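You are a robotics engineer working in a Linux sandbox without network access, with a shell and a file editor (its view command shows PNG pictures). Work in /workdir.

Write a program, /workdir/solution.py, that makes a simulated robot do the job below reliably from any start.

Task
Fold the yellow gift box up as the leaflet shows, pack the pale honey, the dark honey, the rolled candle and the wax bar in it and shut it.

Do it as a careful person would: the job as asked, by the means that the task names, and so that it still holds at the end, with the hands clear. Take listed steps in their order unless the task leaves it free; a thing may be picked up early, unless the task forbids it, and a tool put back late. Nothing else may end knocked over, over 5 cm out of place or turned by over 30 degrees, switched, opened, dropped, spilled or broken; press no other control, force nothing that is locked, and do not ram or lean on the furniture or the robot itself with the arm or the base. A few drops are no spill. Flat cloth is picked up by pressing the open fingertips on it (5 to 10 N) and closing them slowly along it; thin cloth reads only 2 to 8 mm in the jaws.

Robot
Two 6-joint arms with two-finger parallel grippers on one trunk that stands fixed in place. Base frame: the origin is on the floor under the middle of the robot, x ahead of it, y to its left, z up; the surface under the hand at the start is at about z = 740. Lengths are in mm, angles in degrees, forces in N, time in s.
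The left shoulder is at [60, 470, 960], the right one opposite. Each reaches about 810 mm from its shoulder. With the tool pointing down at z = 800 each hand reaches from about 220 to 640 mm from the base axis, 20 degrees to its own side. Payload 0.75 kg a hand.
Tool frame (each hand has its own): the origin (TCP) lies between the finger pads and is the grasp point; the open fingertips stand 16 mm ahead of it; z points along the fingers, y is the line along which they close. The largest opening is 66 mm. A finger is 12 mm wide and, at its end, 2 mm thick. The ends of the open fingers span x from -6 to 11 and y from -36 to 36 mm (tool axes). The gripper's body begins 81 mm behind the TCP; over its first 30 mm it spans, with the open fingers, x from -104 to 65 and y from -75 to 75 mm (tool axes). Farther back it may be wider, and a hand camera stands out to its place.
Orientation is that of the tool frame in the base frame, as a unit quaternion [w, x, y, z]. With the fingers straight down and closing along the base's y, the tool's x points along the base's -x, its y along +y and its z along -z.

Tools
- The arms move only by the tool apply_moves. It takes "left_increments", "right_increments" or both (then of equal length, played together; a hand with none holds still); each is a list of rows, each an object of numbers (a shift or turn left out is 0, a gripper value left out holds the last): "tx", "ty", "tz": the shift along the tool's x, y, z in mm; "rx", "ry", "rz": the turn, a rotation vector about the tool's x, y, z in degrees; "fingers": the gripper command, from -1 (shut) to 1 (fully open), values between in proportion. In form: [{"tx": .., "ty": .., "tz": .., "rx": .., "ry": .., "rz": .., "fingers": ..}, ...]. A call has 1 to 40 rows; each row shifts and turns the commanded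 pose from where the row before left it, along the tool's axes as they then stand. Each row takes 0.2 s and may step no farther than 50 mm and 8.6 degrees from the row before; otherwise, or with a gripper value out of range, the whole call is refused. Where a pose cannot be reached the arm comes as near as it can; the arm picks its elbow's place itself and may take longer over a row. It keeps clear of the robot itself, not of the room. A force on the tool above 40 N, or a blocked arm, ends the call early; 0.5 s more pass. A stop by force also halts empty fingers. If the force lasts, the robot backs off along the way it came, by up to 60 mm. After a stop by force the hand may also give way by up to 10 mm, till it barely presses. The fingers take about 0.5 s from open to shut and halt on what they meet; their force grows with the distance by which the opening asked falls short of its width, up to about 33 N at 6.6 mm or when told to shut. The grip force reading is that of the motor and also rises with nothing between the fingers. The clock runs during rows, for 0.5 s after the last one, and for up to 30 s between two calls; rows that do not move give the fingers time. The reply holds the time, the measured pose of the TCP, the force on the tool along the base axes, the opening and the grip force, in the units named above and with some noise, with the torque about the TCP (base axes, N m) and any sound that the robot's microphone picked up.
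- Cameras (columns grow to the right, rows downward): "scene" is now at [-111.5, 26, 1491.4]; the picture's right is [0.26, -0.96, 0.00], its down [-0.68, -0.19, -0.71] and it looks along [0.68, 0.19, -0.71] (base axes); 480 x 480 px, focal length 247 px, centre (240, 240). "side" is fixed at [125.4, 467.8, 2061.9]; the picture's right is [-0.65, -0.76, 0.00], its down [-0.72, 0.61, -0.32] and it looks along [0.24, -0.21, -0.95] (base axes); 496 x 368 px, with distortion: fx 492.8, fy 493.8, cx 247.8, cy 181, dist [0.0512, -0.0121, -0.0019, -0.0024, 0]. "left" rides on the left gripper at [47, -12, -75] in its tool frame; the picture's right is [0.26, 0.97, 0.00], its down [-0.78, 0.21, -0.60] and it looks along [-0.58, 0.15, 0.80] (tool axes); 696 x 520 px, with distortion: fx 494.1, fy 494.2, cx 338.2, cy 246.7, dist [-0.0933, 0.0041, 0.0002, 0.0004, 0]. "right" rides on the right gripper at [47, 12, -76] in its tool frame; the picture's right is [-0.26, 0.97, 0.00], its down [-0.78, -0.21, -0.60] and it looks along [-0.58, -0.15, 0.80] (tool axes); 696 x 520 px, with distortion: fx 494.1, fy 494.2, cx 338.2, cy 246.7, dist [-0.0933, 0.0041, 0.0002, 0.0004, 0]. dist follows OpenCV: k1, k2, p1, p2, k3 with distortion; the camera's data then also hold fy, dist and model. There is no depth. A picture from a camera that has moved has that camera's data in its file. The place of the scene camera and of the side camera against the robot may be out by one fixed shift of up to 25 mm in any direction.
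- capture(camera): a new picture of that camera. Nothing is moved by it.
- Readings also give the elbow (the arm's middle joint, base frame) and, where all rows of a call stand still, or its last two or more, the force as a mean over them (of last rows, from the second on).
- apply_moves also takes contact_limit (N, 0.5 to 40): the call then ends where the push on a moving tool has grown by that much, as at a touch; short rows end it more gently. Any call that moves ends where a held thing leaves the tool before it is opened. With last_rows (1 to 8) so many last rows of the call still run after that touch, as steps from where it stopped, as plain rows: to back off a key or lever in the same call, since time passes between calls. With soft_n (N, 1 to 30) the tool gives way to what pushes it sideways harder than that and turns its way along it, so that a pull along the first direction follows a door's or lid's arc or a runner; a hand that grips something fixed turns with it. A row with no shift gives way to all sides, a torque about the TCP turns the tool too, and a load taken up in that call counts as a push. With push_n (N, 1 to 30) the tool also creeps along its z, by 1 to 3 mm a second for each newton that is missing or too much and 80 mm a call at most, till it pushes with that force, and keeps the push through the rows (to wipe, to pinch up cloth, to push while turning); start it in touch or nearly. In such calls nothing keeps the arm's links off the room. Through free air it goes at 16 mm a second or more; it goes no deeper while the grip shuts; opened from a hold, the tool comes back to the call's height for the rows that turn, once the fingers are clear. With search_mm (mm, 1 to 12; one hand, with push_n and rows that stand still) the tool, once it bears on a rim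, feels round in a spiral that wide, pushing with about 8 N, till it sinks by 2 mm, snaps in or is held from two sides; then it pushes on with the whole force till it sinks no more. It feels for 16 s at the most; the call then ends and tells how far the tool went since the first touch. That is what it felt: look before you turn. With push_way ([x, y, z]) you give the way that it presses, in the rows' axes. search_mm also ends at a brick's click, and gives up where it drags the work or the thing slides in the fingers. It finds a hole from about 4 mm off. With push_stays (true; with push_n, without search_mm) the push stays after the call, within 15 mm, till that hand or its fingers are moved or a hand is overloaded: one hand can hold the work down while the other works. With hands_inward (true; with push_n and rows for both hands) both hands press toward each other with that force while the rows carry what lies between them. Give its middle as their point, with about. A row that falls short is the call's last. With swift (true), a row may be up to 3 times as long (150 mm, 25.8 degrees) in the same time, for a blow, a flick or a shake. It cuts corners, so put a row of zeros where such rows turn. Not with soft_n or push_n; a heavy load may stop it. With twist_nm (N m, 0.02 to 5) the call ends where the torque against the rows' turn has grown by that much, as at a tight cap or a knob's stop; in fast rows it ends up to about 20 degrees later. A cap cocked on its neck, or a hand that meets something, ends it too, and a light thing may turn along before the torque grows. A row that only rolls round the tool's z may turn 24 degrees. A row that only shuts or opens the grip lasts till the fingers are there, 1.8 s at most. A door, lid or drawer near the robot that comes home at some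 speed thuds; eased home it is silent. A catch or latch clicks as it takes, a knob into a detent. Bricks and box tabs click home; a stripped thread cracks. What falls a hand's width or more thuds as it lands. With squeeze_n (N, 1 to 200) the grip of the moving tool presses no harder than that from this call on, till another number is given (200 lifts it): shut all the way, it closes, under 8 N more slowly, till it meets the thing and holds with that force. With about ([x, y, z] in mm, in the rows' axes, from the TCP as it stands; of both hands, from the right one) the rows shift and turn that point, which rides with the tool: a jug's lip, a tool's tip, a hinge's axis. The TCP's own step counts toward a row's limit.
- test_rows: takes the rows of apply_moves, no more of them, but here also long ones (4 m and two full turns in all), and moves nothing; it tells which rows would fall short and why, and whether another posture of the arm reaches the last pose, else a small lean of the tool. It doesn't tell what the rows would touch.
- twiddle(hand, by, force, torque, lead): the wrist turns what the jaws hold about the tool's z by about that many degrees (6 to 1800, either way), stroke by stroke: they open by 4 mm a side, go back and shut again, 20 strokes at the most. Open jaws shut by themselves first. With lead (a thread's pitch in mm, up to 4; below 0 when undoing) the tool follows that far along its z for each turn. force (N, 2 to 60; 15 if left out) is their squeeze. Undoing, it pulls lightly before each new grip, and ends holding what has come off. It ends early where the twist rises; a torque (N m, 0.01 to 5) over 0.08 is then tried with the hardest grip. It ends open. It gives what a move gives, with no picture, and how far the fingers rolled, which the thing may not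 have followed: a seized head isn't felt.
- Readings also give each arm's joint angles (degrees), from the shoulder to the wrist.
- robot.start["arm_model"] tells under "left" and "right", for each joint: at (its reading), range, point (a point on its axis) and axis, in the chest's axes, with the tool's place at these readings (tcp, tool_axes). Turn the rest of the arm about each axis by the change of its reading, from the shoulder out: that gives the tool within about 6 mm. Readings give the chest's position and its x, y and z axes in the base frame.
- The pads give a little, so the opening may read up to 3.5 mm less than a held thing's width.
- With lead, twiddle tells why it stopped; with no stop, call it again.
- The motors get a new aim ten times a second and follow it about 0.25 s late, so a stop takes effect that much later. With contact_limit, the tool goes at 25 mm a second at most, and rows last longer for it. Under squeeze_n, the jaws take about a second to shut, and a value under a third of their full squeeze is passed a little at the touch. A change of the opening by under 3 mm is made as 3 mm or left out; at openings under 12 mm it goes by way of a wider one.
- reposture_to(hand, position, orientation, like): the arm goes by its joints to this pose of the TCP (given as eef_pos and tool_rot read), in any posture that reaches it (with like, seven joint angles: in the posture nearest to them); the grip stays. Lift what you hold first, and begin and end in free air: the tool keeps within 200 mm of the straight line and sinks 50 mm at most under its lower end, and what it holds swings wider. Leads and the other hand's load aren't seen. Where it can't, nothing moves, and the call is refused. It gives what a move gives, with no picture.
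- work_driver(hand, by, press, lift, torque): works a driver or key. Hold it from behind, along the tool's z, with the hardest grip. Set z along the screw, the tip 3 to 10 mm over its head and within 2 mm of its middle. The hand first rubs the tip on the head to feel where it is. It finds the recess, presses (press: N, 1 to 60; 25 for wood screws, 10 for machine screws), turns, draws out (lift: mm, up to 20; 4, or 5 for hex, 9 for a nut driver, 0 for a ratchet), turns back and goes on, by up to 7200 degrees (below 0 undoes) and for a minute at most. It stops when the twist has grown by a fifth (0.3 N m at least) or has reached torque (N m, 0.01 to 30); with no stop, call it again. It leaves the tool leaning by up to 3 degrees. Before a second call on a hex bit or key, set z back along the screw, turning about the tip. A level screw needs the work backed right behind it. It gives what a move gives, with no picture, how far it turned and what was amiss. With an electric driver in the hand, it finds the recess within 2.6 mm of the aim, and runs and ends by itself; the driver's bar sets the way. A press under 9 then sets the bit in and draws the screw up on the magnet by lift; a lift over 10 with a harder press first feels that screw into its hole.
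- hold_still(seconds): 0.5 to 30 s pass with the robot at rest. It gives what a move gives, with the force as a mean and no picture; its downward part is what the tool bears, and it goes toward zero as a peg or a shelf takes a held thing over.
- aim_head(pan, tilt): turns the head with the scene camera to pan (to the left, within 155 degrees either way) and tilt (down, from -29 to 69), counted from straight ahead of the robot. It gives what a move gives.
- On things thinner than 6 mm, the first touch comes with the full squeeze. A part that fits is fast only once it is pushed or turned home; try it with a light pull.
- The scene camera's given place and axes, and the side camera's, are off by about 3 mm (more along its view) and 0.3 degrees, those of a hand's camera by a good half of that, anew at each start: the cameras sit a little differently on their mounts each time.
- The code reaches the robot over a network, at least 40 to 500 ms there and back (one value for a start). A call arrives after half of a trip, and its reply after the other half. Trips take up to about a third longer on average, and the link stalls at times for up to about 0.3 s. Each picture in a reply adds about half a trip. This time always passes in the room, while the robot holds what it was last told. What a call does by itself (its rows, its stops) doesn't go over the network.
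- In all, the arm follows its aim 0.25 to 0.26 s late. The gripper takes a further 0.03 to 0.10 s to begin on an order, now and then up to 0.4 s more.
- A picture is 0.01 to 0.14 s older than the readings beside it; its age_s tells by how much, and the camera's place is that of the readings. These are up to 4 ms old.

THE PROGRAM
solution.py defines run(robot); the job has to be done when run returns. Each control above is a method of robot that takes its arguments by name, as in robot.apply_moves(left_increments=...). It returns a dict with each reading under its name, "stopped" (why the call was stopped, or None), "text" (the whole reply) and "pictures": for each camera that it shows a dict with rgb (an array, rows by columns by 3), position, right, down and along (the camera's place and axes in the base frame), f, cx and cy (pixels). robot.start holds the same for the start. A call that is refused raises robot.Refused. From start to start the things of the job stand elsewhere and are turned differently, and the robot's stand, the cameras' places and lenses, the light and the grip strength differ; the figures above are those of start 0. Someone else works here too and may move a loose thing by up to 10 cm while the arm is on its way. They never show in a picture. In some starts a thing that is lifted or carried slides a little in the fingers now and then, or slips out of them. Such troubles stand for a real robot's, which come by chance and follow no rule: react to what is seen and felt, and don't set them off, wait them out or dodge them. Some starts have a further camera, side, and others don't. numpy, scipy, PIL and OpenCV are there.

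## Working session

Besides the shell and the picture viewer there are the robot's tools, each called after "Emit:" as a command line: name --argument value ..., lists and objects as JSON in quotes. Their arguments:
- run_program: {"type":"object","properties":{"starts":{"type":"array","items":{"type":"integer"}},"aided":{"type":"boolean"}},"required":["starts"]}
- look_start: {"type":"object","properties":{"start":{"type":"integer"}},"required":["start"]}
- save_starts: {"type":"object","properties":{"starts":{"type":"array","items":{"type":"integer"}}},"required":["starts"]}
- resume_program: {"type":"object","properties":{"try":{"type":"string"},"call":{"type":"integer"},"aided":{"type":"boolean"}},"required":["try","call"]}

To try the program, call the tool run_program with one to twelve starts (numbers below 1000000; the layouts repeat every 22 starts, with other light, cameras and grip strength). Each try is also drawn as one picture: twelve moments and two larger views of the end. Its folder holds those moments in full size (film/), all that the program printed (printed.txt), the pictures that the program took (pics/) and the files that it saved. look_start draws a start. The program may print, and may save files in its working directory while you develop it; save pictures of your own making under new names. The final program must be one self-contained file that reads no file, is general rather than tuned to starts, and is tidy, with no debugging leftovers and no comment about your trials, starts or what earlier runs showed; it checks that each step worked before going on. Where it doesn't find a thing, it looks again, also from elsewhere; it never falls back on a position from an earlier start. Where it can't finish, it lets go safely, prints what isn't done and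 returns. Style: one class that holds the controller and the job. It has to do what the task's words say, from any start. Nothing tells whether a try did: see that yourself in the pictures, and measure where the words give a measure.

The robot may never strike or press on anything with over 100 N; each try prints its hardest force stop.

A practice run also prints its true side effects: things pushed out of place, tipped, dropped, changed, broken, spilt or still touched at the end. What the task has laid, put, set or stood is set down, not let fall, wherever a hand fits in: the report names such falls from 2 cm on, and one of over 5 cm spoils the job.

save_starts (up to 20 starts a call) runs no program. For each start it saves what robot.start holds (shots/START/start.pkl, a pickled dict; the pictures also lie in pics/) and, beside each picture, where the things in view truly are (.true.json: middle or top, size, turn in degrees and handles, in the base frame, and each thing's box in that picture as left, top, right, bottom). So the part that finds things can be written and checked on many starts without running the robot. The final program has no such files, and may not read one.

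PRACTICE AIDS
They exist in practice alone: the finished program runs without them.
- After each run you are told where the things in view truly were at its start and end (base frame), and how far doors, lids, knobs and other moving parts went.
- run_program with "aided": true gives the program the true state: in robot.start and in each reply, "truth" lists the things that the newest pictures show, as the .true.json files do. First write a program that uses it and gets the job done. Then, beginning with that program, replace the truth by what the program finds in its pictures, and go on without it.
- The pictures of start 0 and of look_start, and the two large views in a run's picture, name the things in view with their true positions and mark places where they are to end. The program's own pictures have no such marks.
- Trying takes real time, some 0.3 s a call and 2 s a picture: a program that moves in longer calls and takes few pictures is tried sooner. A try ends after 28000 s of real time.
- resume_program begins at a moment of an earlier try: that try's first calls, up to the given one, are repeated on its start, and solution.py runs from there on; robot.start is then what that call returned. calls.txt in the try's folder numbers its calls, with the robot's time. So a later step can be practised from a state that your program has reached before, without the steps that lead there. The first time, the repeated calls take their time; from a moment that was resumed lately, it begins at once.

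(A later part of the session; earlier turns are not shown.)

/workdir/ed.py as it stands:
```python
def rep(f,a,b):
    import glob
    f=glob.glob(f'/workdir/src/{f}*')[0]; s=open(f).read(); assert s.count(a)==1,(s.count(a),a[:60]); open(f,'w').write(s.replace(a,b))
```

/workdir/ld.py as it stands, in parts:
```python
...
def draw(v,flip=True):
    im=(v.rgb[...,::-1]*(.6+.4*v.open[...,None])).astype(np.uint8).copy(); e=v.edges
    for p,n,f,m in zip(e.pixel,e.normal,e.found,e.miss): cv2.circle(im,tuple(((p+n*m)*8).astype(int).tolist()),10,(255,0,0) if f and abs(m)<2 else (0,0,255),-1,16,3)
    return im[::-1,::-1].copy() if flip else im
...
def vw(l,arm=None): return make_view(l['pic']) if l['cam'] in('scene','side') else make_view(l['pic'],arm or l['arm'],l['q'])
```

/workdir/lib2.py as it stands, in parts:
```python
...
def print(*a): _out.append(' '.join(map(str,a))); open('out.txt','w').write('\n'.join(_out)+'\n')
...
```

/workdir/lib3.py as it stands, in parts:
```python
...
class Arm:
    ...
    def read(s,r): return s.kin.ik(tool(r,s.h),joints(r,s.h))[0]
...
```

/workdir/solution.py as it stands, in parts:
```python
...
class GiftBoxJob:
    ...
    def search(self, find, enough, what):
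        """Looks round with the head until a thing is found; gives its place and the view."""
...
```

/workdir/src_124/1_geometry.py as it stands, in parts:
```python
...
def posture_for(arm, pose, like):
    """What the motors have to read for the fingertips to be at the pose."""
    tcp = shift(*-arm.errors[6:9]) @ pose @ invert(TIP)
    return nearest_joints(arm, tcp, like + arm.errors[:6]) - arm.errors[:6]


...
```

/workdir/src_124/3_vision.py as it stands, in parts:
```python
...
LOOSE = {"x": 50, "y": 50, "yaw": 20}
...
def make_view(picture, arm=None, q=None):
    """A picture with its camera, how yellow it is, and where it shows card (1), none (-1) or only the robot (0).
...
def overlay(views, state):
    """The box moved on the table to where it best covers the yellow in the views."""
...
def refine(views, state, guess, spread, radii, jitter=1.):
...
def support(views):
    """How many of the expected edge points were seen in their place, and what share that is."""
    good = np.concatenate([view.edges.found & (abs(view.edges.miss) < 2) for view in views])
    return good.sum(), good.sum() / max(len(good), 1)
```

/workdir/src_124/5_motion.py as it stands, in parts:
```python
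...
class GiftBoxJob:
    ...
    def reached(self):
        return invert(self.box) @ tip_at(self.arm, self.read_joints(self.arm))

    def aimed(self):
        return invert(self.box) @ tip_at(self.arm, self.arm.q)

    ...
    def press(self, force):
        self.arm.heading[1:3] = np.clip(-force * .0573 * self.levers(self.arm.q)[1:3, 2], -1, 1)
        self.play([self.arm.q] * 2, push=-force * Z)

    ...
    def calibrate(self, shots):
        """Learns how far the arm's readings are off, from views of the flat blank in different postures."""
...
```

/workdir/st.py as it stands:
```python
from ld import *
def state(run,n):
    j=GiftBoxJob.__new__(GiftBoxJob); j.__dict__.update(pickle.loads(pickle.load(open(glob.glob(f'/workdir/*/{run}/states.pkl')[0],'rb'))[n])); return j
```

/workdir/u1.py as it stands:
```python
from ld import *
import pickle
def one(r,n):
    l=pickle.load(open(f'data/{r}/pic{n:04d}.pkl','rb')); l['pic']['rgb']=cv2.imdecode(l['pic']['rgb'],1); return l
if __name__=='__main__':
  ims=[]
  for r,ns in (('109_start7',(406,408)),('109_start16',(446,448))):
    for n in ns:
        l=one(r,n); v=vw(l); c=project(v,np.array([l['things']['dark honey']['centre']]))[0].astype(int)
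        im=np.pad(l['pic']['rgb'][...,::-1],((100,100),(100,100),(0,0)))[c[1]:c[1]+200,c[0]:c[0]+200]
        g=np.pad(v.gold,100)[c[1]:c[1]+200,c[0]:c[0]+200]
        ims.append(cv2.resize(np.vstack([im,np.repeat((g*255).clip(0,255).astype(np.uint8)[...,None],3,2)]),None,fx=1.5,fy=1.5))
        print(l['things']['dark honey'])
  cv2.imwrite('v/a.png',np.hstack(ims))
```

```bash
cd /workdir; ./keep 124; ./sm 124 "FAIL|HALT|PLACE packing" 110 | grep -v "test drop" | uniq | awk '/^==/{p=0} /PLACE/{if(p++)next} {print}'; ./lg 124 129 38 95 xx
```

```text
== 124_start127: #633 END t=1394 411
PLACE packing [433.9 348.6 -14.3] -> [430. 295. 12.] [-1.9 30. ]
== 124_start128: #575 END t=1324 389
PLACE packing [463.6 342.1 -16.2] -> [470. 300. 10.] [-8.1 30. ]
== 124_start129: #76 step3 raise_wall[-1] t=167
FAIL raise_wall (-1,) stopped in row 2 (left hand): the force on the tool passed its limit at 49 N (the readin
FAIL raise_wall (-1,) stopped in row 4 (left hand): the force on the tool passed its limit at 44 N (the readin
FAIL raise_wall (-1,) stopped in row 3 (left hand): the force on the tool passed its limit at 45 N (the readin
FAIL raise_wall (-1,) stopped in row 3 (left hand): the force on the tool passed its limit at 46 N (the readin
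FAIL raise_wall (-1,) stopped in row 3 (left hand): the force on the tool passed its limit at 45 N (the readin
HALT stopped in row 3 (left hand): the force on the tool passed its limit at 45 N (the readings are from after
== 124_start130: #638 END t=1454 631
PLACE packing [399.1 467.6 -1.5] -> [390. 435. 28.] [-6. 30.]
== 124_start131: #640 END t=1525 577
PLACE packing [475.6 337.2 -17.2] -> [500. 300. 8.] [-6.2 30. ]
== 124_start132: #624 END t=1322 399
PLACE packing [461.4 335.7 -13.9] -> [475. 295. 10.] [-5.6 30. ]
== 124_start133: #670 END t=1620 664
PLACE packing [469.2 346.1 -14. ] -> [490. 395. -50.] [-5.4 30. ]
== 124_start134: #716 END t=1528 372
PLACE packing [459.6 385. -9.2] -> [475. 350. 20.] [-4.9 30. ]
FAIL pack ('pale honey',) stopped in row 6 (right hand): the held thing left the tool; the commanded pose is n
FAIL pack ('pale honey',) a pose was out of reach
== 124_start135: #637 END t=1349 369
FAIL raise_wall (1,) the crease ('back ear', 1) stands at 11 degrees only
PLACE packing [460.2 405.6 -9.7] -> [440. 350. 20.] [-6.4 30. ]
== 124_start136: #629 END t=1465 280
PLACE packing [441.6 345. -17. ] -> [455. 295. 12.] [-13.3 30. ]
38 travel [-157 -761 300] e [3.4 0.4 1.9] F [8 -1 4] w 65.9 box[-10 -1 1]-1/0 
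#38 step1 steer[] t=67
39 travel [-28 22 307] e [0.8 0.1 1.1] F [5 -5 2] w 65.9 box[-10 -1 1]-1/0 
LOOK 1 [274.1 342. 18. ] d [8.9 4.4 1. ]
PLACE back wall [274.1 342. 18. ] -> [310. 210. -6.] [-29.8 30. ]
41 travel [88 117 9] e [-1.8 1.1 0.6] F [1 0 4] w 57.0 box[-10 -1 1]-1/0 
42 settle [88 117 9] e [-1.9 0.7 -0.9] F [-4 2 4] w 57.0 box[-10 -1 1]-1/0 
43 settle [88 117 9] e [0.4 -0.4 -0.2] F [-2 1 -6] w 57.0 box[-10 -1 1]-1/0 
44 steer [88 117 3] e [0.3 -0.5 3.4] F [-3 -2 20] w 56.4 box[-10 -1 2]-1/0 
45 press [88 117 3] e [0.4 -0.5 3.4] F [-1 1 22] w 56.4 box[-10 -1 2]-1/0 
46 steer [121 -66 3] e [6.8 7. 5.1] F [-5 14 23] w 55.7 box[-14 -111 2]-29/0 
47 steer [121 -66 43] e [-0.4 -1.8 -0.3] F [0 2 -6] w 57.0 box[-16 -113 2]-29/0 
48 travel [-109 87 279] e [1. 0.8 0.8] F [6 -4 2] w 65.9 box[-18 18 2]-5/0 
LOOK 1 [305.6 234.6 -9.9] d [11.4 5.2 1.1]
PLACE back wall [305.6 234.6 -9.9] -> [305.6 234.6 -9.9] [26.5 26.5]
#49 step2 raise_wall[1] t=91
50 travel [85 114 7] e [-0.4 2. 0.1] F [-2 1 9] w 65.7 box[-10 -7 2]-1/0 
51 settle [85 114 7] e [-0. 1.7 0. ] F [-8 4 9] w 65.7 box[-10 -7 2]-1/0 
52 settle [85 114 7] e [0.3 0.5 -0.1] F [5 1 0] w 65.7 box[-10 -9 2]-1/0 
53 pry_ear [85 114 2] e [1.2 -1.2 5. ] F [-3 4 20] w 65.5 box[-10 -10 2]-1/0 
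54 press [85 114 2] e [1.5 -1.1 5. ] F [-3 1 27] w 65.7 box[-10 -10 2]-1/0 
55 pry_ear [85 112 1] e [1.7 -2.3 5.4] F [-10 3 28] w 58.3 box[-9 -9 2]-1/0 
56 pry_ear [85 100 24] e [1.1 -2.2 4.9] F [-3 8 27] w 54.0 box[-9 -9 2]-1/0 lbe=55
57 pry_ear [85 100 25] e [1.5 3. 3. ] F [0 -1 12] w 49.0 box[-9 -9 2]-1/0 lbe=50
58 pry_ear [85 110 32] e [0.1 -0.8 -1.1] F [7 -5 -5] w 65.5 box[-10 -12 2]-1/0 lbe=25
59 pry_ear [85 114 60] e [0.6 -0.5 -0.7] F [8 -2 -4] w 65.5 box[-10 -12 2]-1/0 
60 travel [-61 120 305] e [0.6 -1. 2.6] F [2 1 -5] w 65.5 box[-10 -12 2]-1/0 
LOOK 1 [305.2 229.8 -10.2] d [11.2 5.6 1. ] lbe=24/25
PLACE front wall [305.2 229.8 -10.2] -> [425. 325. -6.] [-76.2 30. ]
62 travel [98 133 24] e [-1.1 1.6 2.4] F [-14 0 12] w 54.5 box[-10 -8 2]-1/0 
63 approach [98 111 24] e [1.7 1.3 2.6] F [10 3 0] w 55.5 box[-10 -8 2]-1/0 
64 settle [98 111 24] e [1.6 1.3 2.7] F [1 4 10] w 55.1 box[-10 -8 2]-1/0 
65 settle [98 111 24] e [1.6 1.5 2.8] F [3 6 12] w 54.9 box[-10 -8 2]-1/0 
66 swing_wall [98 111 25] e [-1.5 -4.9 0.4] F [2 1 13] w 2.5 box[-11 -12 2]-2/0 lbe=42
67 grip [98 111 25] e [-1.5 -5. 0.4] F [2 0 12] w 2.5 box[-11 -12 2]-2/0 
68 swing_wall [112 232 26] e [-58.7 -110.7 17.4] F [5 1 1] w 1.9 box[-8 -7 1]0/0 lbe=-4 bw=96
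69 swing_wall [112 232 26] e [9.7 4.2 10.9] F [8 3 4] w 4.4 box[91 107 2]3/1 lbe=-26 bw=147
70 swing_wall [112 232 26] e [7.3 4.9 7.8] F [6 3 16] w 5.7 box[87 106 8]2/4 lbe=-28 low=4 lfe=4
71 wait [20 116 26] e [7.7 4.6 7.5] F [5 3 14] w 5.7 box[-15 -8 9]-2/5 
72 swing_wall [55 122 43] e [5.4 -1. 5. ] F [-4 -3 9] w 1.9 box[-11 -10 37]-6/14 lbe=3 low=2 lwt=10 liw=2 bw=95 lfe=1
73 grip [55 122 43] e [2.2 -0.9 0.3] F [-1 0 2] w 29.8 box[-11 -5 1]-5/0 low=0 lwt=1 bw=87
74 swing_wall [54 169 80] e [1.1 0.9 -1.9] F [-1 -1 -5] w 29.8 box[-11 -5 1]-5/0 
75 travel [-124 69 295] e [1.4 0.1 0.4] F [7 0 4] w 65.9 box[-11 -5 1]-5/0 
LOOK 1 [423.9 329.2 -9.9] d [10.6 8.1 1.1] bw=87/87 lbe=2/3
#76 step3 raise_wall[-1] t=167
77 travel [-85 114 7] e [-0.2 -0.6 -1.2] F [2 0 5] w 65.9 box[-9 -10 1]-1/0 
78 settle [-85 114 7] e [-0.1 -1. -1.2] F [6 1 -5] w 65.9 box[-9 -10 2]-1/0 
79 settle [-85 114 7] e [-0.2 -1.3 0.1] F [5 0 -6] w 65.9 box[-9 -10 2]-1/0 
80 pry_ear [-85 114 2] e [1.7 0.4 3.5] F [-14 -2 21] w 65.9 box[-9 -10 2]-1/0 
81 press [-85 114 2] e [1.8 0.6 3.6] F [-2 1 34] w 65.9 box[-9 -10 2]-1/0 
82 pry_ear [-85 112 1] e [1.6 -0.2 3.8] F [-5 0 36] w 59.7 box[-9 -10 2]-1/0 
83 STOP row 2 (left hand): the force on the tool passed its limit at 49 N (the readings are from [-84 112 7] e [0. 0. 0.] F [-6 -1 2] w 57.6 box[-8 -1
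FAIL raise_wall (-1,) row 2 (left hand): the force on the tool passed its limit at 49 N (the readings
84 grip [-84 112 7] e [0. 0.5 -0.2] F [-1 0 1] w 65.5 box[-8 -11 2]-1/0 
85 let_go [-85 113 46] e [0.4 0.7 -2.8] F [-1 -1 -5] w 65.5 box[-8 -11 2]-1/0 
86 travel [-85 113 300] e [1. 1.9 -1.5] F [1 0 -4] w 65.5 box[-8 -11 2]-1/0 
87 reposture [-85 113 300] e [-8.8 52.1 -0.2] F [0 0 0] w 65.5 box[-8 -11 2]-1/0 
88 travel [-94 167 300] e [0.6 0.9 0.2] F [7 1 3] w 65.5 box[-8 -11 2]-1/0 
89 travel [67 -759 300] e [2.6 1.7 1.8] F [1 0 1] w 65.9 box[-8 -11 2]-1/0 
90 travel [-168 89 287] e [2.3 -0.6 1.1] F [7 1 2] w 65.5 box[-8 -11 2]-1/0 
LOOK 1 [424.1 327.3 -9.5] d [10.4 7.7 1.2] lfe=2/1
92 travel [-85 114 7] e [0.2 0.9 -0.3] F [2 0 3] w 65.5 box[-9 -9 2]-1/0 
93 pry_ear [-85 114 2] e [1. 1.1 3.5] F [-4 5 29] w 65.2 box[-9 -9 2]-1/0 
94 press [-85 114 2] e [1.2 1.4 3.4] F [-3 3 37] w 65.5 box[-9 -9 2]-1/0 
95 pry_ear [-85 112 1] e [1.1 0.8 4. ] F [-5 4 36] w 59.3 box[-9 -9 2]-1/0 
```

```bash
cd /workdir && cat > x5.py <<'E'
import glob,re,numpy as np
np.set_printoptions(precision=1,suppress=True,linewidth=200)
R=[]
for f in sorted(glob.glob('data/1[12][0-9]_*/out.txt')+glob.glob('data/10[89]_*/out.txt')):
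    L=open(f).read().split('\n')
    for i,l in enumerate(L):
        if ' press ' in l and 'pry_ear' in L[i-1]:
            g=lambda l:[np.array(x.split(),float) for x in re.findall(r'\[([^\]]*)\]',l)]
            a=g(l)
            try: mx=g(L[i+2])[2][2] if 'STOP' not in L[i+2] else 45
            except: continue
            ok=not any(x.startswith('FAIL') for x in L[i:i+10])
            R.append((f.split('/')[1],np.sign(a[0][0]),a[1][2],a[2][2],g(L[i+1])[2][2],mx,ok))
A=np.array([r[1:] for r in R],float)
for end in 1,-1:
    B=A[A[:,0]==end]; print(end,len(B),'pct ez',np.percentile(B[:,1],[2,10,50,90,98]),'load',np.percentile(B[:,2],[2,10,50,90,98]),'end load',np.percentile(B[:,4],[2,10,50,90,98]))
for r in R:
    if not r[-1]: print(r[0],np.array(r[1:-1]))
print(np.polyfit(A[:,1],A[:,2],1))
P={}
for r in R: P.setdefault(r[0],{}).setdefault(r[1],r[2])
P=np.array([(v[1],v[-1]) for v in P.values() if len(v)==2]); print(np.corrcoef(P.T)[0,1],P.std(0),(P[:,0]-P[:,1]).std())
E
python3 x5.py; ./lg 124 134 380 440 xx | grep -B8 -A16 -m1 "STOP"
```

```text
1 78 pct ez [-1.1 -0.6  0.2  0.9  1.7] load [11.5 14.  19.  22.  28.5] end load [16.  19.  22.  26.  27.5]
-1 80 pct ez [-1.  -0.8  0.1  1.1  3.6] load [11.  13.9 18.  23.1 34.4] end load [14.2 18.  22.  26.1 45. ]
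108_start0 [-1.  -0.8 10.  20.  13. ]
108_start19 [-1.   0.5 19.  29.  16. ]
108_start3 [ 1.  -0.5 17.  21.  16. ]
108_start3 [-1.  -0.6 15.  19.  13. ]
112_start24 [ 1.   0.4 19.  18.  16. ]
114_start60 [-1.  -0.1 14.  19.  15. ]
117_start72 [ 1.  -0.1 22.  21.   9. ]
124_start129 [-1.   3.6 34.  36.  45. ]
124_start129 [-1.   3.4 37.  36.  45. ]
124_start129 [-1.   3.7 23.  32.  45. ]
124_start129 [-1.   3.7 35.  36.  45. ]
124_start129 [-1.   3.6 33.  34.  45. ]
[ 3.  17.9]
0.907095040109658 [0.8 0.7] 0.3561570547515182
GOODS right pale [341.1 -118.3 142. 0. 1. ] d[7.1 4.7]
TRUE pale [334. -123. 760.] tilt 90
420 travel [-318 -345 64] e [0.6 1. -1.6] F [1 1 2] w 65.9 box[-3 -7 1]-1/0 
STILL pale honey True 0.79
422 take [-291 -389 17] e [0.2 0.4 -2. ] F [1 3 2] w 65.9 box[-3 -7 1]-1/0 
423 settle [-291 -389 17] e [0.7 -1.3 -0.5] F [6 7 -5] w 65.9 box[-3 -7 1]-1/0 
424 settle [-291 -389 17] e [-0.2 -0.4 1.5] F [-4 -6 0] w 65.9 box[-3 -7 1]-1/0 
425 grip [-291 -389 17] e [-0.1 0.6 1.9] F [-2 -3 1] w 37.4 box[-3 -7 1]-1/0 
426 STOP row 6 (right hand): the held thing left the tool [-283 -375 71] e [0. 0. 0.] F [0 0 0] w 1.0 box[-3 -7 1]-1/0 
FAIL pack ('pale honey',) row 6 (right hand): the held thing left the tool; the commanded pose is now the
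427 travel [-51 192 300] e [0.6 0.2 2.1] F [0 1 2] w 65.6 box[-3 -7 1]-1/0 
428 travel [-283 -375 146] e [-1.7 -0.9 -2.1] F [-2 -2 -5] w 1.0 box[-3 -7 1]-1/0 
429 reposture [-283 -375 146] e [-95.6 -313.8 152.9] F [8 -1 2] w 1.0 box[-3 -7 1]-1/0 
430 travel [-383 -688 300] e [0.6 -0.1 1.1] F [7 -1 3] w 65.9 box[-3 -7 1]-1/0 
431 travel [-114 81 280] e [1.9 0.6 -2.1] F [6 -4 3] w 65.6 box[-3 -7 1]-1/0 
LOOK 1 [475.7 348.3 20.7] d [0.5 7.3 1. ]
PLACE packing [475.7 348.3 20.7] -> [475.7 348.3 20.7] [30. 30.]
433 travel [-51 192 300] e [4.3 0.5 -3.9] F [-6 1 -4] w 65.6 box[-3 -6 1]-1/0 
434 travel [-300 -451 198] e [0.4 2.5 -3.1] F [-8 -4 -1] w 65.9 box[-3 -7 1]-1/0 
436 travel [-359 -358 198] e [-0.6 -0.6 -1.7] F [-7 -6 -2] w 65.9 box[-3 -7 1]-1/0 
GOODS right pale [356.3 -125.8 148. 0. 1. ] d[7.3 5.2]
TRUE pale [349. -131. 760.] tilt 90
438 STOP a pose was out of reach [-305 -366 77] e [0. 0. 0.] F [0 0 2] w 65.9 box[-3 -7 1]-1/0 
FAIL pack ('pale honey',) a pose was out of reach
439 travel [-51 192 300] e [3.7 0.4 -2.2] F [8 -2 3] w 65.6 box[-3 -7 1]-1/0 
```

```bash
cd /workdir && cat > x6.py <<'E'
from u1 import *
from st import state
np.set_printoptions(precision=1)
def cal(r):
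    j=state(r,0); j.reply=None
    ns=[int(p[-8:-4]) for p in sorted(glob.glob(f'data/{r}/pic*.pkl'))[:16]]; L=[l for l in (one(r,n) for n in ns) if l['cam']=='left'][:7]
    j.state=L[0]['state']; it=iter(L); V=[]
    def ph(*a): l=next(it); V.append(make_view(l['pic'],j.left,l['q'])); return V[-1]
    j.photograph=ph; j.arm=j.left; j.calibrate([(0,0,0)]*7)
    print(r,j.left.errors,[f'{support([v])[1]:.2f}' for v in V],'jit',np.array([v.jitter for v in V]).std(0)*[1,1,1,10,10,10],'rms',np.array([np.sqrt(np.mean(v.edges.miss[v.edges.found]**2)) for v in V]),'mean',np.mean([np.median(v.edges.miss[v.edges.found]) for v in V]).round(2))
    return V
for r in '124_start127','124_start128','124_start134','124_start129': V=cal(r)
cv2.imwrite('v/a.png',np.hstack([cv2.resize(draw(v,False),None,fx=.75,fy=.75) for v in (V[1],V[4])]))
E
python3 x6.py
```

```text
124_start127 [ 0.   0.1 -0.8  0.9 -0.9 -1.4 -0.   0.  -2.5 -0.1  0.8  1.4  0.1  0.1  0.1] ['0.96', '0.99', '0.98', '0.98', '0.98', '0.92', '0.95'] jit [0.1 0.  0.1 0.2 0.2 0.3] rms [0.5 0.6 0.6 0.7 0.6 0.6 0.7] mean -0.11
124_start128 [-0.   0.  -0.3  2.9  2.4 -0.2 -0.   0.  -0.9  1.6 -0.4  1.4  0.1 -0.1 -0.1] ['1.00', '0.99', '0.99', '0.97', '1.00', '1.00', '0.99'] jit [0.  0.1 0.1 0.4 0.1 0.2] rms [0.3 0.4 0.5 0.6 0.4 0.4 0.5] mean -0.02
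124_start134 [ 0.  -0.2 -0.1 -2.8  0.9 -2.5 -0.  -0.  -0.4 -0.8  2.1  0.4 -0.  -0.  -0. ] ['1.00', '1.00', '1.00', '0.97', '0.99', '0.98', '0.99'] jit [0.1 0.1 0.1 0.5 0.3 0.3] rms [0.4 0.3 0.3 0.7 0.5 0.5 0.5] mean -0.01
124_start129 [ 0.  -0.4  0.5 -3.2 -2.6  2.   0.  -0.   3.   0.5 -2.3 -3.5  0.   0.1  0. ] ['0.99', '0.93', '0.89', '0.97', '0.76', '0.83', '0.19'] jit [0.6 0.9 1.6 0.8 9.7 5.9] rms [0.5 1.1 0.5 0.7 2.2 0.7 1.3] mean 0.02
```

View /workdir/v/a.png

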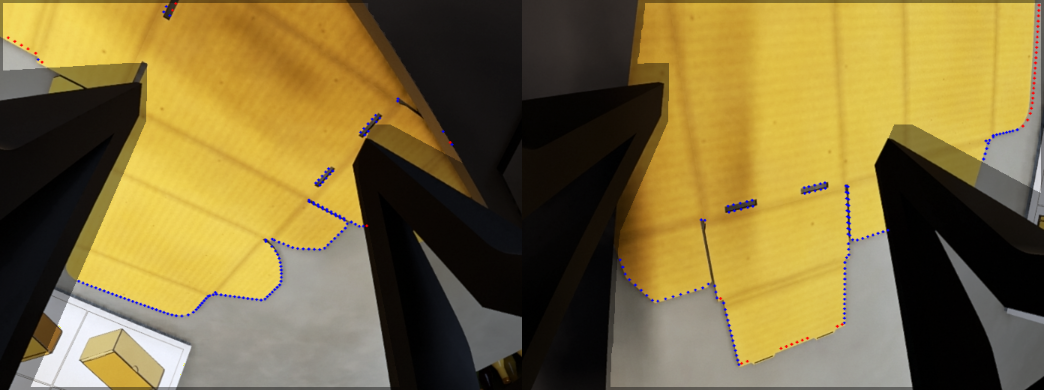

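```bash
cd /workdir && ./lg 124 129 12 27 xx; cat > x7.py <<'E'
from u1 import *
from st import state
import copy
np.set_printoptions(precision=1)
r='124_start129'
ns=[int(p[-8:-4]) for p in sorted(glob.glob(f'data/{r}/pic*.pkl'))[:16]]; L0=[l for l in (one(r,n) for n in ns) if l['cam']=='left'][:7]
for l in L0:
    v=vw(l); rough=overlay([v],l['state']); refine([v], rough, rough, LOOSE, (24, 14, 8, 5, 3, 3), jitter=20); print(l['n'],l['pic'].get('age_s'),l['q'],'%d %.2f'%support([v]),v.jitter)
cv2.imwrite('v/a.png',cv2.resize(draw(v,False),None,fx=.7,fy=.7))
for skip in 1,3,4,5:
    L=[l for i,l in enumerate(L0) if i!=skip]
    j=state(r,0); j.reply=None; j.state=L[0]['state']; it=iter(L); V=[]
    def ph(*a): l=next(it); V.append(make_view(l['pic'],j.left,l['q'])); return V[-1]
    j.photograph=ph; j.arm=j.left; j.calibrate([(0,0,0)]*6)
    print(skip,j.left.errors[:12],[f'{support([v])[1]:.2f}' for v in V],j.place)
E
python3 x7.py
```

```text
13 travel [-6 53 317] e [0.7 -0. 1.1] F [5 -4 2] w 65.9 box[-2 -7 1]2/0 
15 travel [-52 -43 180] e [-1.1 -0.8 -2.1] F [1 1 4] w 65.9 box[-15 -5 1]0/0 
17 travel [-11 84 127] e [-1.6 -0.8 1.2] F [2 -1 3] w 65.9 box[-19 -1 1]-1/0 
19 travel [110 15 146] e [1. -0.6 -1.1] F [-6 4 -1] w 65.9 box[-16 0 1]-1/0 
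21 travel [-57 -12 146] e [0.7 -1.2 0.7] F [1 -7 -2] w 65.9 box[-14 -1 1]-1/0 
23 travel [64 71 180] e [1. -0.9 3.1] F [0 -1 -4] w 65.9 box[-10 -1 1]-1/0 
25 travel [87 13 151] e [0.2 0.2 0.1] F [1 1 4] w 65.9 box[-10 -1 1]-1/0 
27 travel [134 133 300] e [0.8 0.8 0.6] F [0 -1 -5] w 65.9 box[-10 -1 1]-1/0 
14 0.089 [ 22.2 -22.1 110.3   0.  101.9 -15.5] 156 0.99 [-2.3 -0.5 -2.5 -2.6  3.5  2. ]
16 0.093 [ 44.  -13.  130.2   4.1  65.7  76.9] 141 0.97 [-0.4 -0.9  1.3  0.   0.4  0.3]
18 0.087 [-11.6  -6.7 142.3  29.8  68.1 -28.5] 126 0.89 [-0.5  0.4 -1.1 -0.1 -0.4 -0.1]
20 0.096 [ 14.1  13.6 106.    3.4  78.  -16.9] 102 0.99 [-0.3  0.6 -1.4  0.   0.8  0.3]
22 0.077 [ 66.7  -3.5 133.7 -23.7  71.5 -10.1] 146 0.99 [-0.2  0.3  0.6  0.9  0.1  0.5]
24 0.081 [  10.2  -13.7  129.2    3.1   66.6 -109.4] 148 0.83 [ 0.2  1.2 -1.2  0.5 -0.1 -0.1]
26 0.095 [  15.9   -7.9  131.4    5.3   49.1 -166.8] 22 0.19 [ 1.7  2.4 -4.5 -0.2 -2.8 -1.7]
1 [-0.  -0.4  0.6 -3.1 -2.7  1.7  0.  -0.   3.5  0.6 -1.6 -3.5] ['0.99', '0.91', '0.95', '0.75', '0.83', '0.17'] [273.5 341.8  17.8]
3 [ 0.  -0.3  0.4 -3.2 -2.6  2.  -0.  -0.   3.3  0.6 -2.6 -3.1] ['0.99', '0.91', '0.89', '0.75', '0.83', '0.18'] [274.4 341.6  18.1]
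4 [ 0.  -0.1 -0.  -3.3 -2.3  2.  -0.  -0.   2.2  0.7 -1.8 -3.6] ['0.99', '0.94', '0.89', '0.97', '0.81', '0.24'] [276.2 342.6  17.9]
5 [ 0.  -0.4  0.5 -3.2 -2.5  1.9  0.  -0.   2.5  0.3 -2.4 -3.4] ['0.99', '0.91', '0.89', '0.97', '0.75', '0.33'] [274.2 341.5  18. ]
```

View /workdir/v/a.png

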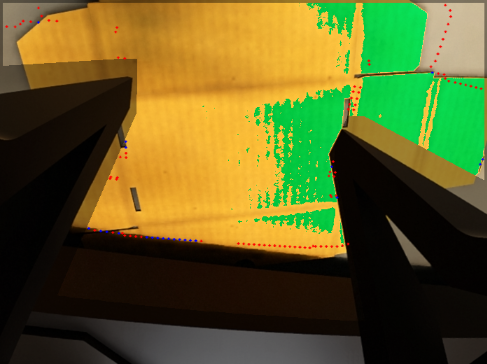

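```bash
cd /workdir && python3 - <<'E'
from ed import rep
rep(5,'''    def bear_down(self, least):''','''    def feel_card(self, force):
        """Presses on flat card. What the fingertips then seem to be off in height is an error that the camera has missed."""
        arm, aim = self.arm, self.aimed()
        self.press(force)
        miss = np.clip((self.reached() - aim)[2, 3], -6, 6)
        arm.errors[8:12] -= miss * np.r_[1, arm.mount[2, :3]]
        arm.q = posture_for(arm, self.box @ aim, arm.q)
        self.press(force)

    def bear_down(self, least):''')
rep(6,'''        self.press(23)
        force = 23''','''        self.feel_card(23)
        force = 23''')
E
./mk < full.txt; grep -n "def nudge" -A3 src/1_geometry.py
```

```text
94:def nudge(offset, rotation):
95-    return shift(*offset) @ turn(rotation, norm(rotation))
96-
97-
```

Emit:
run_program --starts '[129]' --aided true

```text
start 129: the program ran to its end; ended at 1319 s after 580 calls; force stops 0; side effects: none; picture: runs/125_start129/film.png
truly, at the start (base frame, mm): yellow gift box middle [265.0, 338.0, 741.0], turned -73.0 degrees; pale honey middle [363.0, -104.0, 767.0], turned 69.0 degrees; yellow gift box inside top [269.0, 339.0, 743.0], turned -73.0 degrees; dark honey middle [392.0, -29.0, 767.0], turned 69.0 degrees; rolled candle middle [457.0, -139.0, 765.0], turned 69.0 degrees; wax bar middle [485.0, -64.0, 758.0], turned 159.0 degrees; honey gift fittings board middle [424.0, -84.0, 744.0], turned 69.0 degrees; yellow gift box right inner wall middle [322.0, 152.0, 741.0], turned to 0.0 degrees (shut 90.0, open 0.0); yellow gift box right outer wall middle [302.0, 218.0, 741.0], turned to -0.0 degrees (shut 90.0, open 0.0); yellow gift box right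 back ear middle [382.0, 253.0, 741.0], turned to 0.0 degrees (shut 90.0, open 0.0); yellow gift box right wall top middle [312.0, 185.0, 741.0], turned to 0.0 degrees (shut 90.0, open 0.0); yellow gift box back wall middle [350.0, 363.0, 741.0], turned to -0.0 degrees (shut 90.0, open 0.0); yellow gift box right front ear middle [216.0, 202.0, 741.0], turned to -0.0 degrees (shut 90.0, open 0.0); yellow gift box right lid wing middle [463.0, 288.0, 741.0], turned to 0.0 degrees (shut 90.0, open 0.0); yellow gift box front wall middle [181.0, 312.0, 741.0], turned to 0.0 degrees (shut 90.0, open 0.0); yellow gift box lid middle [432.0, 389.0, 741.0], turned to -0.0 degrees (shut 90.0, open 0.0)
truly, at the end (base frame, mm): yellow gift box middle [444.0, 278.0, 741.0], turned -61.0 degrees; pale honey middle [481.0, 246.0, 762.0], turned 156.0 degrees; yellow gift box inside top [448.0, 280.0, 743.0], turned -61.0 degrees; dark honey middle [459.0, 297.0, 762.0], turned 131.0 degrees; rolled candle middle [436.0, 256.0, 760.0], turned 167.0 degrees; wax bar middle [420.0, 315.0, 753.0], turned -148.0 degrees; yellow gift box left wall top middle [400.0, 356.0, 805.0], turned to 81.3 degrees (shut 90.0, open 0.0); yellow gift box lid middle [444.0, 278.0, 803.0], turned to 90.4 degrees (shut 90.0, open 0.0); yellow gift box left lid wing middle [405.0, 349.0, 780.0], turned to 91.1 degrees (shut 90.0, open 0.0); yellow gift box left front ear middle [372.0, 341.0, 772.0], turned to 89.5 degrees (shut 90.0, open 0.0); yellow gift box left inner wall middle [402.0, 353.0, 775.0], turned to 98.0 degrees (shut 90.0, open 0.0); yellow gift box left outer wall middle [399.0, 359.0, 773.0], turned to 89.6 degrees (shut 90.0, open 0.0); yellow gift box tuck flap middle [397.0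, 251.0, 773.0], turned to 89.2 degrees (shut 90.0, open 0.0); yellow gift box front wall middle [394.0, 250.0, 773.0], turned to 89.1 degrees (shut 90.0, open 0.0); yellow gift box left back ear middle [427.0, 371.0, 771.0], turned to 89.5 degrees (shut 90.0, open 0.0); yellow gift box right wall top middle [488.0, 199.0, 804.0], turned to 94.6 degrees (shut 90.0, open 0.0)
truly, parts that move: yellow gift box right inner wall turns from 90 (shut) to 0 (open) degrees: 0 at the start, -0.3 to 99.3 on the way, 84.7 at the end; yellow gift box right outer wall turns from 90 (shut) to 0 (open) degrees: -0 at the start, -0 to 90.4 on the way, 89.6 at the end; yellow gift box right back ear turns from 90 (shut) to 0 (open) degrees: 0 at the start, -13.2 to 163.9 on the way, 89.5 at the end; yellow gift box right wall top turns from 90 (shut) to 0 (open) degrees: 0 at the start, -0.1 to 99.4 on the way, 94.6 at the end; yellow gift box back wall turns from 90 (shut) to 0 (open) degrees: -0 at the start, -0 to 148.4 on the way, 91.2 at the end; yellow gift box right front ear turns from 90 (shut) to 0 (open) degrees: -0 at the start, -11.2 to 151.5 on the way, 89.5 at the end; yellow gift box right lid wing turns from 90 (shut) to 0 (open) degrees: 0 at the start, 0 to 157 on the way, 89.7 at the end; yellow gift box front wall turns from 90 (shut) to 0 (open) degrees: 0 at the start, 0 to 147.3 on the way, 89.1 at the end
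```

```bash
cd /workdir; ./keep 125; ./sm 125; grep -E "^[0-9]+ press |LOOK" data/125_start129/out.txt | sed 's/  */ /g' | cut -c1-90 | head -24
```

```text
== 125_start129: #580 END t=1319 561
FAIL raise_wall (1,) the crease ('back ear', 1) stands at 16 degrees only
LOOK 1 [273.8 342.1 18.1] d [8.6 4.5 1. ]
45 press [ 88 116 3] e [ 1.3 -0.8 3.3] F [ 1 0 27] w 57.4 box[-10 -1 2]-1/0 
LOOK 1 [303.4 238.9 -10.5] d [10.6 5.3 1.3]
52 press [ 85 114 2] e [ 0.4 -0.1 5. ] F [-6 3 31] w 65.5 box[-9 -7 2]-1/0 
53 press [ 85 114 2] e [ 0.4 -0. -0. ] F [ 1 2 23] w 65.7 box[-9 -7 2]-1/0 
LOOK 1 [303.2 229.7 -10.2] d [11.8 4.9 1.2] lbe=16/17
LOOK 1 [302.6 229.6 -9.9] d [11.2 4.8 1.4]
71 press [ 85 114 2] e [0.4 0.3 0.2] F [ 3 0 20] w 65.5 box[-10 -7 2]-1/0 
72 press [ 85 114 2] e [0.4 0.3 0. ] F [ 3 0 19] w 65.5 box[-10 -7 2]-1/0 
LOOK 1 [302.9 222.1 -10.9] d [11.5 4.5 1.1] lbe=27/28
LOOK 1 [416.5 323.7 -11.5] d [11.5 7.7 1.6] bw=88/87 lbe=4/4
101 press [-85 114 2] e [-0.3 1.4 -1.8] F [ 3 0 12] w 65.7 box[-10 -10 2]-1/0 
102 press [-85 114 2] e [-0.2 1.4 -0.1] F [ 3 2 21] w 65.5 box[-10 -10 2]-1/0 
LOOK 1 [417.2 322.1 -10.4] d [11.1 7.4 1.3] lfe=25/25
LOOK 1 [432.9 318.5 -2.1] d [11.4 8.4 1.6] fw=86/86 lfe=3/4 rfe=0/-11
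LOOK 1 [351.9 456.3 -2.4] d [9.3 6.3 1.6] rfe=0/-11 rbe=1/-13
143 press [ -47 -129 6] e [ 0.4 -0.9 1.2] F [ 1 0 14] w 65.5 box[-9 -7 1]-2/0 
LOOK 1 [352.1 454.3 -3. ] d [8.4 6.6 1.2] fw=73/73 rfe=87/86 rbe=1/-13
161 press [-47 129 6] e [-0.2 1.3 -0.3] F [ 0 -2 6] w 65.5 box[-8 -7 1]-1/0 
LOOK 1 [349.9 462.9 -1.9] d [8.6 6.9 1.1] fw=70/70 lfe=86/86 rbe=1/-13
180 press [ 45 -126 8] e [ 1.3 -1.7 1.5] F [ 2 -1 10] w 65.9 box[-8 -7 1]-1/0 
193 press [ 19 -113 6] e [ 2.7 -0.2 1.1] F [6 0 9] w 8.0 box[-16 -1 1]-4/0 
LOOK 1 [344.9 467. -5.6] d [7.8 7.1 1.3] bw=68/69 rbe=95/95
210 press [ 45 126 8] e [ 1. 1.8 -0.2] F [2 2 7] w 65.9 box[-7 -8 2]-1/0 
```

```bash
cd /workdir; rm -rf src_126; cp -r src src_126; cat src/[0-9]*.py > solution.py; cp solution.py final_126.py; cat > tidy.py <<'E'
import ast,re,collections,builtins
s=open('solution.py').read(); t=ast.parse(s)
print(len(s.split('\n')),'lines; longest',max(map(len,s.split('\n'))),'; classes',[n.name for n in ast.walk(t) if isinstance(n,ast.ClassDef)])
c=collections.Counter(re.findall(r'\w+',s))
defs=[n.name for n in ast.walk(t) if isinstance(n,ast.FunctionDef)]+[n.id for n in ast.walk(t) if isinstance(n,ast.Name) and isinstance(n.ctx,ast.Store)]+[a.asname or a.name for n in ast.walk(t) if isinstance(n,(ast.Import,ast.ImportFrom)) for a in n.names]
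print('unused',[d for d in set(defs) if c[d]<2])
args=[n.arg for n in ast.walk(t) if isinstance(n,ast.arg)]
print('undefined',{n.id for n in ast.walk(t) if isinstance(n,ast.Name)}-set(defs)-set(args)-set(dir(builtins))-{'GiftBoxJob'})
print('suspect',[l.strip()[:90] for l in s.split('\n') if re.search(r'truth|open\(|pickle|print\(|imwrite|trial|TODO|debug',l)])
E
python3 tidy.py; head -24 solution.py; python3 -c "import runpy; runpy.run_path('solution.py')"
```

```text
1926 lines; longest 128 ; classes ['GiftBoxJob']
unused ['__init__']
undefined {'refusal', 'trouble'}
suspect ['print(f"Stopped, because {trouble}. Not done: {\', \'.join(part for part, _, _ in plan)}.")']
"""Folds the yellow gift box, packs the honey, the candle and the wax in it and shuts it.

Lengths are in mm, angles in degrees and forces in N. A pose is a 4 x 4 matrix, and a hand's pose is that of
the point between its fingertips. The box frame lies on the table under the middle of the box's base, with x
toward the lid and y to the left; `side` is 1 on the box's left and -1 on its right, `end` is 1 at its back
and -1 at its front.
"""
import re
from contextlib import contextmanager, suppress
from types import SimpleNamespace

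import cv2
import numpy as np
from scipy.optimize import linear_sum_assignment
from scipy.spatial import ConvexHull
from scipy.spatial.transform import Rotation

# ---------------------------------------------------------------- rigid motions

X, Y, Z = np.eye(3)
SAME = np.eye(4)


def sin(angle):
```

Emit:
run_program --starts '[137,138,139,140,141,142,143,144,145,146]' --aided false

```text
start 137: the program ran to its end; ended at 1315 s after 590 calls; force stops 0; side effects: none; picture: runs/126_start137/film.png
truly, at the start (base frame, mm): yellow gift box middle [293.0, 275.0, 741.0], turned -77.0 degrees; pale honey middle [395.0, -36.0, 767.0], turned -20.0 degrees; yellow gift box inside top [296.0, 276.0, 743.0], turned -77.0 degrees; dark honey middle [470.0, -64.0, 767.0], turned -20.0 degrees; rolled candle middle [360.0, -130.0, 765.0], turned -20.0 degrees; wax bar middle [435.0, -158.0, 758.0], turned 70.0 degrees; honey gift fittings board middle [415.0, -97.0, 744.0], turned -20.0 degrees; yellow gift box right inner wall middle [336.0, 86.0, 741.0], turned to 0.0 degrees (shut 90.0, open 0.0); yellow gift box right wall top middle [329.0, 119.0, 741.0], turned to 0.0 degrees (shut 90.0, open 0.0); yellow gift box right outer wall middle [321.0, 153.0, 741.0], turned to -0.0 degrees (shut 90.0, open 0.0); yellow gift box right back ear middle [403.0, 182.0, 741.0], turned to 0.0 degrees (shut 90.0, open 0.0); yellow gift box back wall middle [378.0, 295.0, 741.0], turned to -0.0 degrees (shut 90.0, open 0.0); yellow gift box right front ear middle [234.0, 143.0, 741.0], turned to -0.0 degrees (shut 90.0, open 0.0); yellow gift box right lid wing middle [487.0, 212.0, 741.0], turned to 0.0 degrees (shut 90.0, open 0.0); yellow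 gift box lid middle [463.0, 314.0, 741.0], turned to -0.0 degrees (shut 90.0, open 0.0); yellow gift box front wall middle [207.0, 255.0, 741.0], turned to 0.0 degrees (shut 90.0, open 0.0)
truly, at the end (base frame, mm): yellow gift box middle [448.0, 250.0, 741.0], turned -62.0 degrees; pale honey middle [494.0, 227.0, 762.0], turned -166.0 degrees; yellow gift box inside top [452.0, 252.0, 743.0], turned -62.0 degrees; dark honey middle [469.0, 272.0, 762.0], turned 60.0 degrees; rolled candle middle [449.0, 231.0, 760.0], turned 109.0 degrees; wax bar middle [430.0, 291.0, 753.0], turned -152.0 degrees; yellow gift box left wall top middle [406.0, 330.0, 804.0], turned to 93.0 degrees (shut 90.0, open 0.0); yellow gift box lid middle [449.0, 251.0, 803.0], turned to 90.5 degrees (shut 90.0, open 0.0); yellow gift box left lid wing middle [411.0, 323.0, 780.0], turned to 91.3 degrees (shut 90.0, open 0.0); yellow gift box left front ear middle [378.0, 315.0, 772.0], turned to 89.5 degrees (shut 90.0, open 0.0); yellow gift box left outer wall middle [405.0, 333.0, 773.0], turned to 89.6 degrees (shut 90.0, open 0.0); yellow gift box left inner wall middle [408.0, 327.0, 773.0], turned to 86.4 degrees (shut 90.0, open 0.0); yellow gift box tuck flap middle [401.0, 225.0, 773.0], turned to 89.1 degrees (shut 90.0, open 0.0); yellow gift box front wall middle [398.0, 224.0, 773.0], turned to 89.3 degrees (shut 90.0, open 0.0); yellow gift box left back ear middle [434.0, 344.0, 771.0], turned to 89.5 degrees (shut 90.0, open 0.0); yellow gift box right wall top middle [490.0, 171.0, 804.0], turned to 93.7 degrees (shut 90.0, open 0.0)
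truly, parts that move: yellow gift box right inner wall turns from 90 (shut) to 0 (open) degrees: 0 at the start, -0.2 to 106.1 on the way, 85.7 at the end; yellow gift box right wall top turns from 90 (shut) to 0 (open) degrees: 0 at the start, -0.1 to 99.7 on the way, 93.7 at the end; yellow gift box right outer wall turns from 90 (shut) to 0 (open) degrees: -0 at the start, -0 to 90.4 on the way, 89.6 at the end; yellow gift box right back ear turns from 90 (shut) to 0 (open) degrees: 0 at the start, -11 to 138.8 on the way, 89.5 at the end; yellow gift box back wall turns from 90 (shut) to 0 (open) degrees: -0 at the start, -0 to 146.8 on the way, 91.2 at the end; yellow gift box right front ear turns from 90 (shut) to 0 (open) degrees: -0 at the start, -10 to 150.2 on the way, 89.5 at the end; yellow gift box right lid wing turns from 90 (shut) to 0 (open) degrees: 0 at the start, 0 to 159.1 on the way, 91 at the end; yellow gift box lid turns from 90 (shut) to 0 (open) degrees: -0 at the start, -9.3 to 90.5 on the way, 90.5 at the end

start 138: the program ran to its end; ended at 1213 s after 513 calls; force stops 0; side effects: none; picture: runs/126_start138/film.png
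truly, at the start (base frame, mm): yellow gift box middle [331.0, 348.0, 741.0], turned -90.0 degrees; pale honey middle [558.0, -2.0, 767.0], turned -149.0 degrees; yellow gift box inside top [335.0, 348.0, 743.0], turned -90.0 degrees; dark honey middle [490.0, -44.0, 767.0], turned -149.0 degrees; rolled candle middle [506.0, 83.0, 765.0], turned -149.0 degrees; wax bar middle [438.0, 42.0, 758.0], turned -59.0 degrees; yellow gift box back wall middle [419.0, 348.0, 741.0], turned to -0.0 degrees (shut 90.0, open 0.0); yellow gift box left back ear middle [418.0, 463.0, 741.0], turned to 0.0 degrees (shut 90.0, open 0.0); honey gift fittings board middle [498.0, 20.0, 744.0], turned -149.0 degrees; yellow gift box left outer wall middle [331.0, 473.0, 741.0], turned to -0.0 degrees (shut 90.0, open 0.0); yellow gift box lid middle [506.0, 348.0, 741.0], turned to -0.0 degrees (shut 90.0, open 0.0); yellow gift box right inner wall middle [331.0, 154.0, 741.0], turned to 0.0 degrees (shut 90.0, open 0.0); yellow gift box left lid wing middle [506.0, 453.0, 741.0], turned to 0.0 degrees (shut 90.0, open 0.0); yellow gift box right back ear middle [418.0, 233.0, 741.0], turned to 0.0 degrees (shut 90.0, open 0.0); yellow gift box left wall top middle [331.0, 508.0, 741.0], turned to 0.0 degrees (shut 90.0, open 0.0); yellow gift box front wall middle [244.0, 348.0, 741.0], turned to 0.0 degrees (shut 90.0, open 0.0)
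truly, at the end (base frame, mm): yellow gift box middle [441.0, 258.0, 741.0], turned -60.0 degrees; pale honey middle [483.0, 227.0, 762.0], turned -75.0 degrees; yellow gift box inside top [444.0, 260.0, 743.0], turned -60.0 degrees; rolled candle middle [439.0, 239.0, 760.0], turned -70.0 degrees; wax bar middle [418.0, 297.0, 753.0], turned 32.0 degrees; yellow gift box left wall top middle [396.0, 336.0, 805.0], turned to 87.5 degrees (shut 90.0, open 0.0); yellow gift box lid middle [441.0, 258.0, 803.0], turned to 90.5 degrees (shut 90.0, open 0.0); yellow gift box left lid wing middle [401.0, 329.0, 780.0], turned to 91.7 degrees (shut 90.0, open 0.0); yellow gift box left front ear middle [369.0, 320.0, 772.0], turned to 89.5 degrees (shut 90.0, open 0.0); yellow gift box left inner wall middle [398.0, 333.0, 774.0], turned to 91.8 degrees (shut 90.0, open 0.0); yellow gift box left outer wall middle [394.0, 339.0, 773.0], turned to 89.6 degrees (shut 90.0, open 0.0); yellow gift box tuck flap middle [394.0, 231.0, 773.0], turned to 89.2 degrees (shut 90.0, open 0.0); yellow gift box left back ear middle [423.0, 351.0, 771.0], turned to 89.5 degrees (shut 90.0, open 0.0); yellow gift box front wall middle [391.0, 230.0, 773.0], turned to 89.3 degrees (shut 90.0, open 0.0); yellow gift box right wall top middle [486.0, 179.0, 805.0], turned to 87.0 degrees (shut 90.0, open 0.0); yellow gift box back wall middle [489.0, 285.0, 773.0], turned to 91.1 degrees (shut 90.0, open 0.0)
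truly, parts that move: yellow gift box back wall turns from 90 (shut) to 0 (open) degrees: -0 at the start, -0 to 148.4 on the way, 91.1 at the end; yellow gift box left back ear turns from 90 (shut) to 0 (open) degrees: 0 at the start, -27.8 to 140.6 on the way, 89.5 at the end; yellow gift box left outer wall turns from 90 (shut) to 0 (open) degrees: -0 at the start, -0 to 90.4 on the way, 89.6 at the end; yellow gift box lid turns from 90 (shut) to 0 (open) degrees: -0 at the start, -7.4 to 90.5 on the way, 90.5 at the end; yellow gift box right inner wall turns from 90 (shut) to 0 (open) degrees: 0 at the start, -0.1 to 103.6 on the way, 92.4 at the end; yellow gift box left lid wing turns from 90 (shut) to 0 (open) degrees: 0 at the start, 0 to 159.1 on the way, 91.7 at the end; yellow gift box right back ear turns from 90 (shut) to 0 (open) degrees: 0 at the start, -13.3 to 168.1 on the way, 89.6 at the end; yellow gift box left wall top turns from 90 (shut) to 0 (open) degrees: 0 at the start, 0 to 97.9 on the way, 87.5 at the end

start 139: the program ran to its end; ended at 1293 s after 560 calls; force stops 0; side effects: none; picture: runs/126_start139/film.png
truly, at the start (base frame, mm): yellow gift box middle [424.0, 284.0, 741.0], turned -112.0 degrees; pale honey middle [380.0, -136.0, 767.0], turned 44.0 degrees; yellow gift box inside top [428.0, 282.0, 743.0], turned -112.0 degrees; dark honey middle [437.0, -80.0, 767.0], turned 44.0 degrees; rolled candle middle [449.0, -208.0, 765.0], turned 44.0 degrees; wax bar middle [507.0, -152.0, 758.0], turned 134.0 degrees; honey gift fittings board middle [443.0, -144.0, 744.0], turned 44.0 degrees; yellow gift box right outer wall middle [378.0, 168.0, 741.0], turned to -0.0 degrees (shut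 90.0, open 0.0); yellow gift box right front ear middle [301.0, 209.0, 741.0], turned to -0.0 degrees (shut 90.0, open 0.0); yellow gift box right wall top middle [365.0, 136.0, 741.0], turned to 0.0 degrees (shut 90.0, open 0.0); yellow gift box front wall middle [343.0, 317.0, 741.0], turned to 0.0 degrees (shut 90.0, open 0.0); yellow gift box right inner wall middle [352.0, 104.0, 741.0], turned to 0.0 degrees (shut 90.0, open 0.0); yellow gift box right back ear middle [462.0, 145.0, 741.0], turned to 0.0 degrees (shut 90.0, open 0.0); yellow gift box back wall middle [506.0, 251.0, 741.0], turned to -0.0 degrees (shut 90.0, open 0.0); yellow gift box left front ear middle [386.0, 423.0, 741.0], turned to -0.0 degrees (shut 90.0, open 0.0); yellow gift box right lid wing middle [547.0, 121.0, 741.0], turned to 0.0 degrees (shut 90.0, open 0.0)
truly, at the end (base frame, mm): yellow gift box middle [442.0, 272.0, 741.0], turned -59.0 degrees; pale honey middle [489.0, 250.0, 762.0], turned 119.0 degrees; yellow gift box inside top [445.0, 274.0, 743.0], turned -59.0 degrees; dark honey middle [457.0, 289.0, 762.0], turned 128.0 degrees; rolled candle middle [440.0, 253.0, 760.0], turned -173.0 degrees; wax bar middle [418.0, 311.0, 753.0], turned -148.0 degrees; yellow gift box left wall top middle [396.0, 350.0, 804.0], turned to 93.2 degrees (shut 90.0, open 0.0); yellow gift box lid middle [442.0, 272.0, 803.0], turned to 90.8 degrees (shut 90.0, open 0.0); yellow gift box left lid wing middle [401.0, 342.0, 779.0], turned to 91.6 degrees (shut 90.0, open 0.0); yellow gift box left front ear middle [369.0, 333.0, 772.0], turned to 89.5 degrees (shut 90.0, open 0.0); yellow gift box left outer wall middle [394.0, 352.0, 773.0], turned to 89.6 degrees (shut 90.0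, open 0.0); yellow gift box left inner wall middle [398.0, 346.0, 773.0], turned to 86.2 degrees (shut 90.0, open 0.0); yellow gift box front wall middle [393.0, 243.0, 773.0], turned to 89.2 degrees (shut 90.0, open 0.0); yellow gift box tuck flap middle [396.0, 244.0, 773.0], turned to 88.8 degrees (shut 90.0, open 0.0); yellow gift box left back ear middle [422.0, 365.0, 771.0], turned to 89.5 degrees (shut 90.0, open 0.0); yellow gift box right wall top middle [488.0, 195.0, 804.0], turned to 93.4 degrees (shut 90.0, open 0.0)
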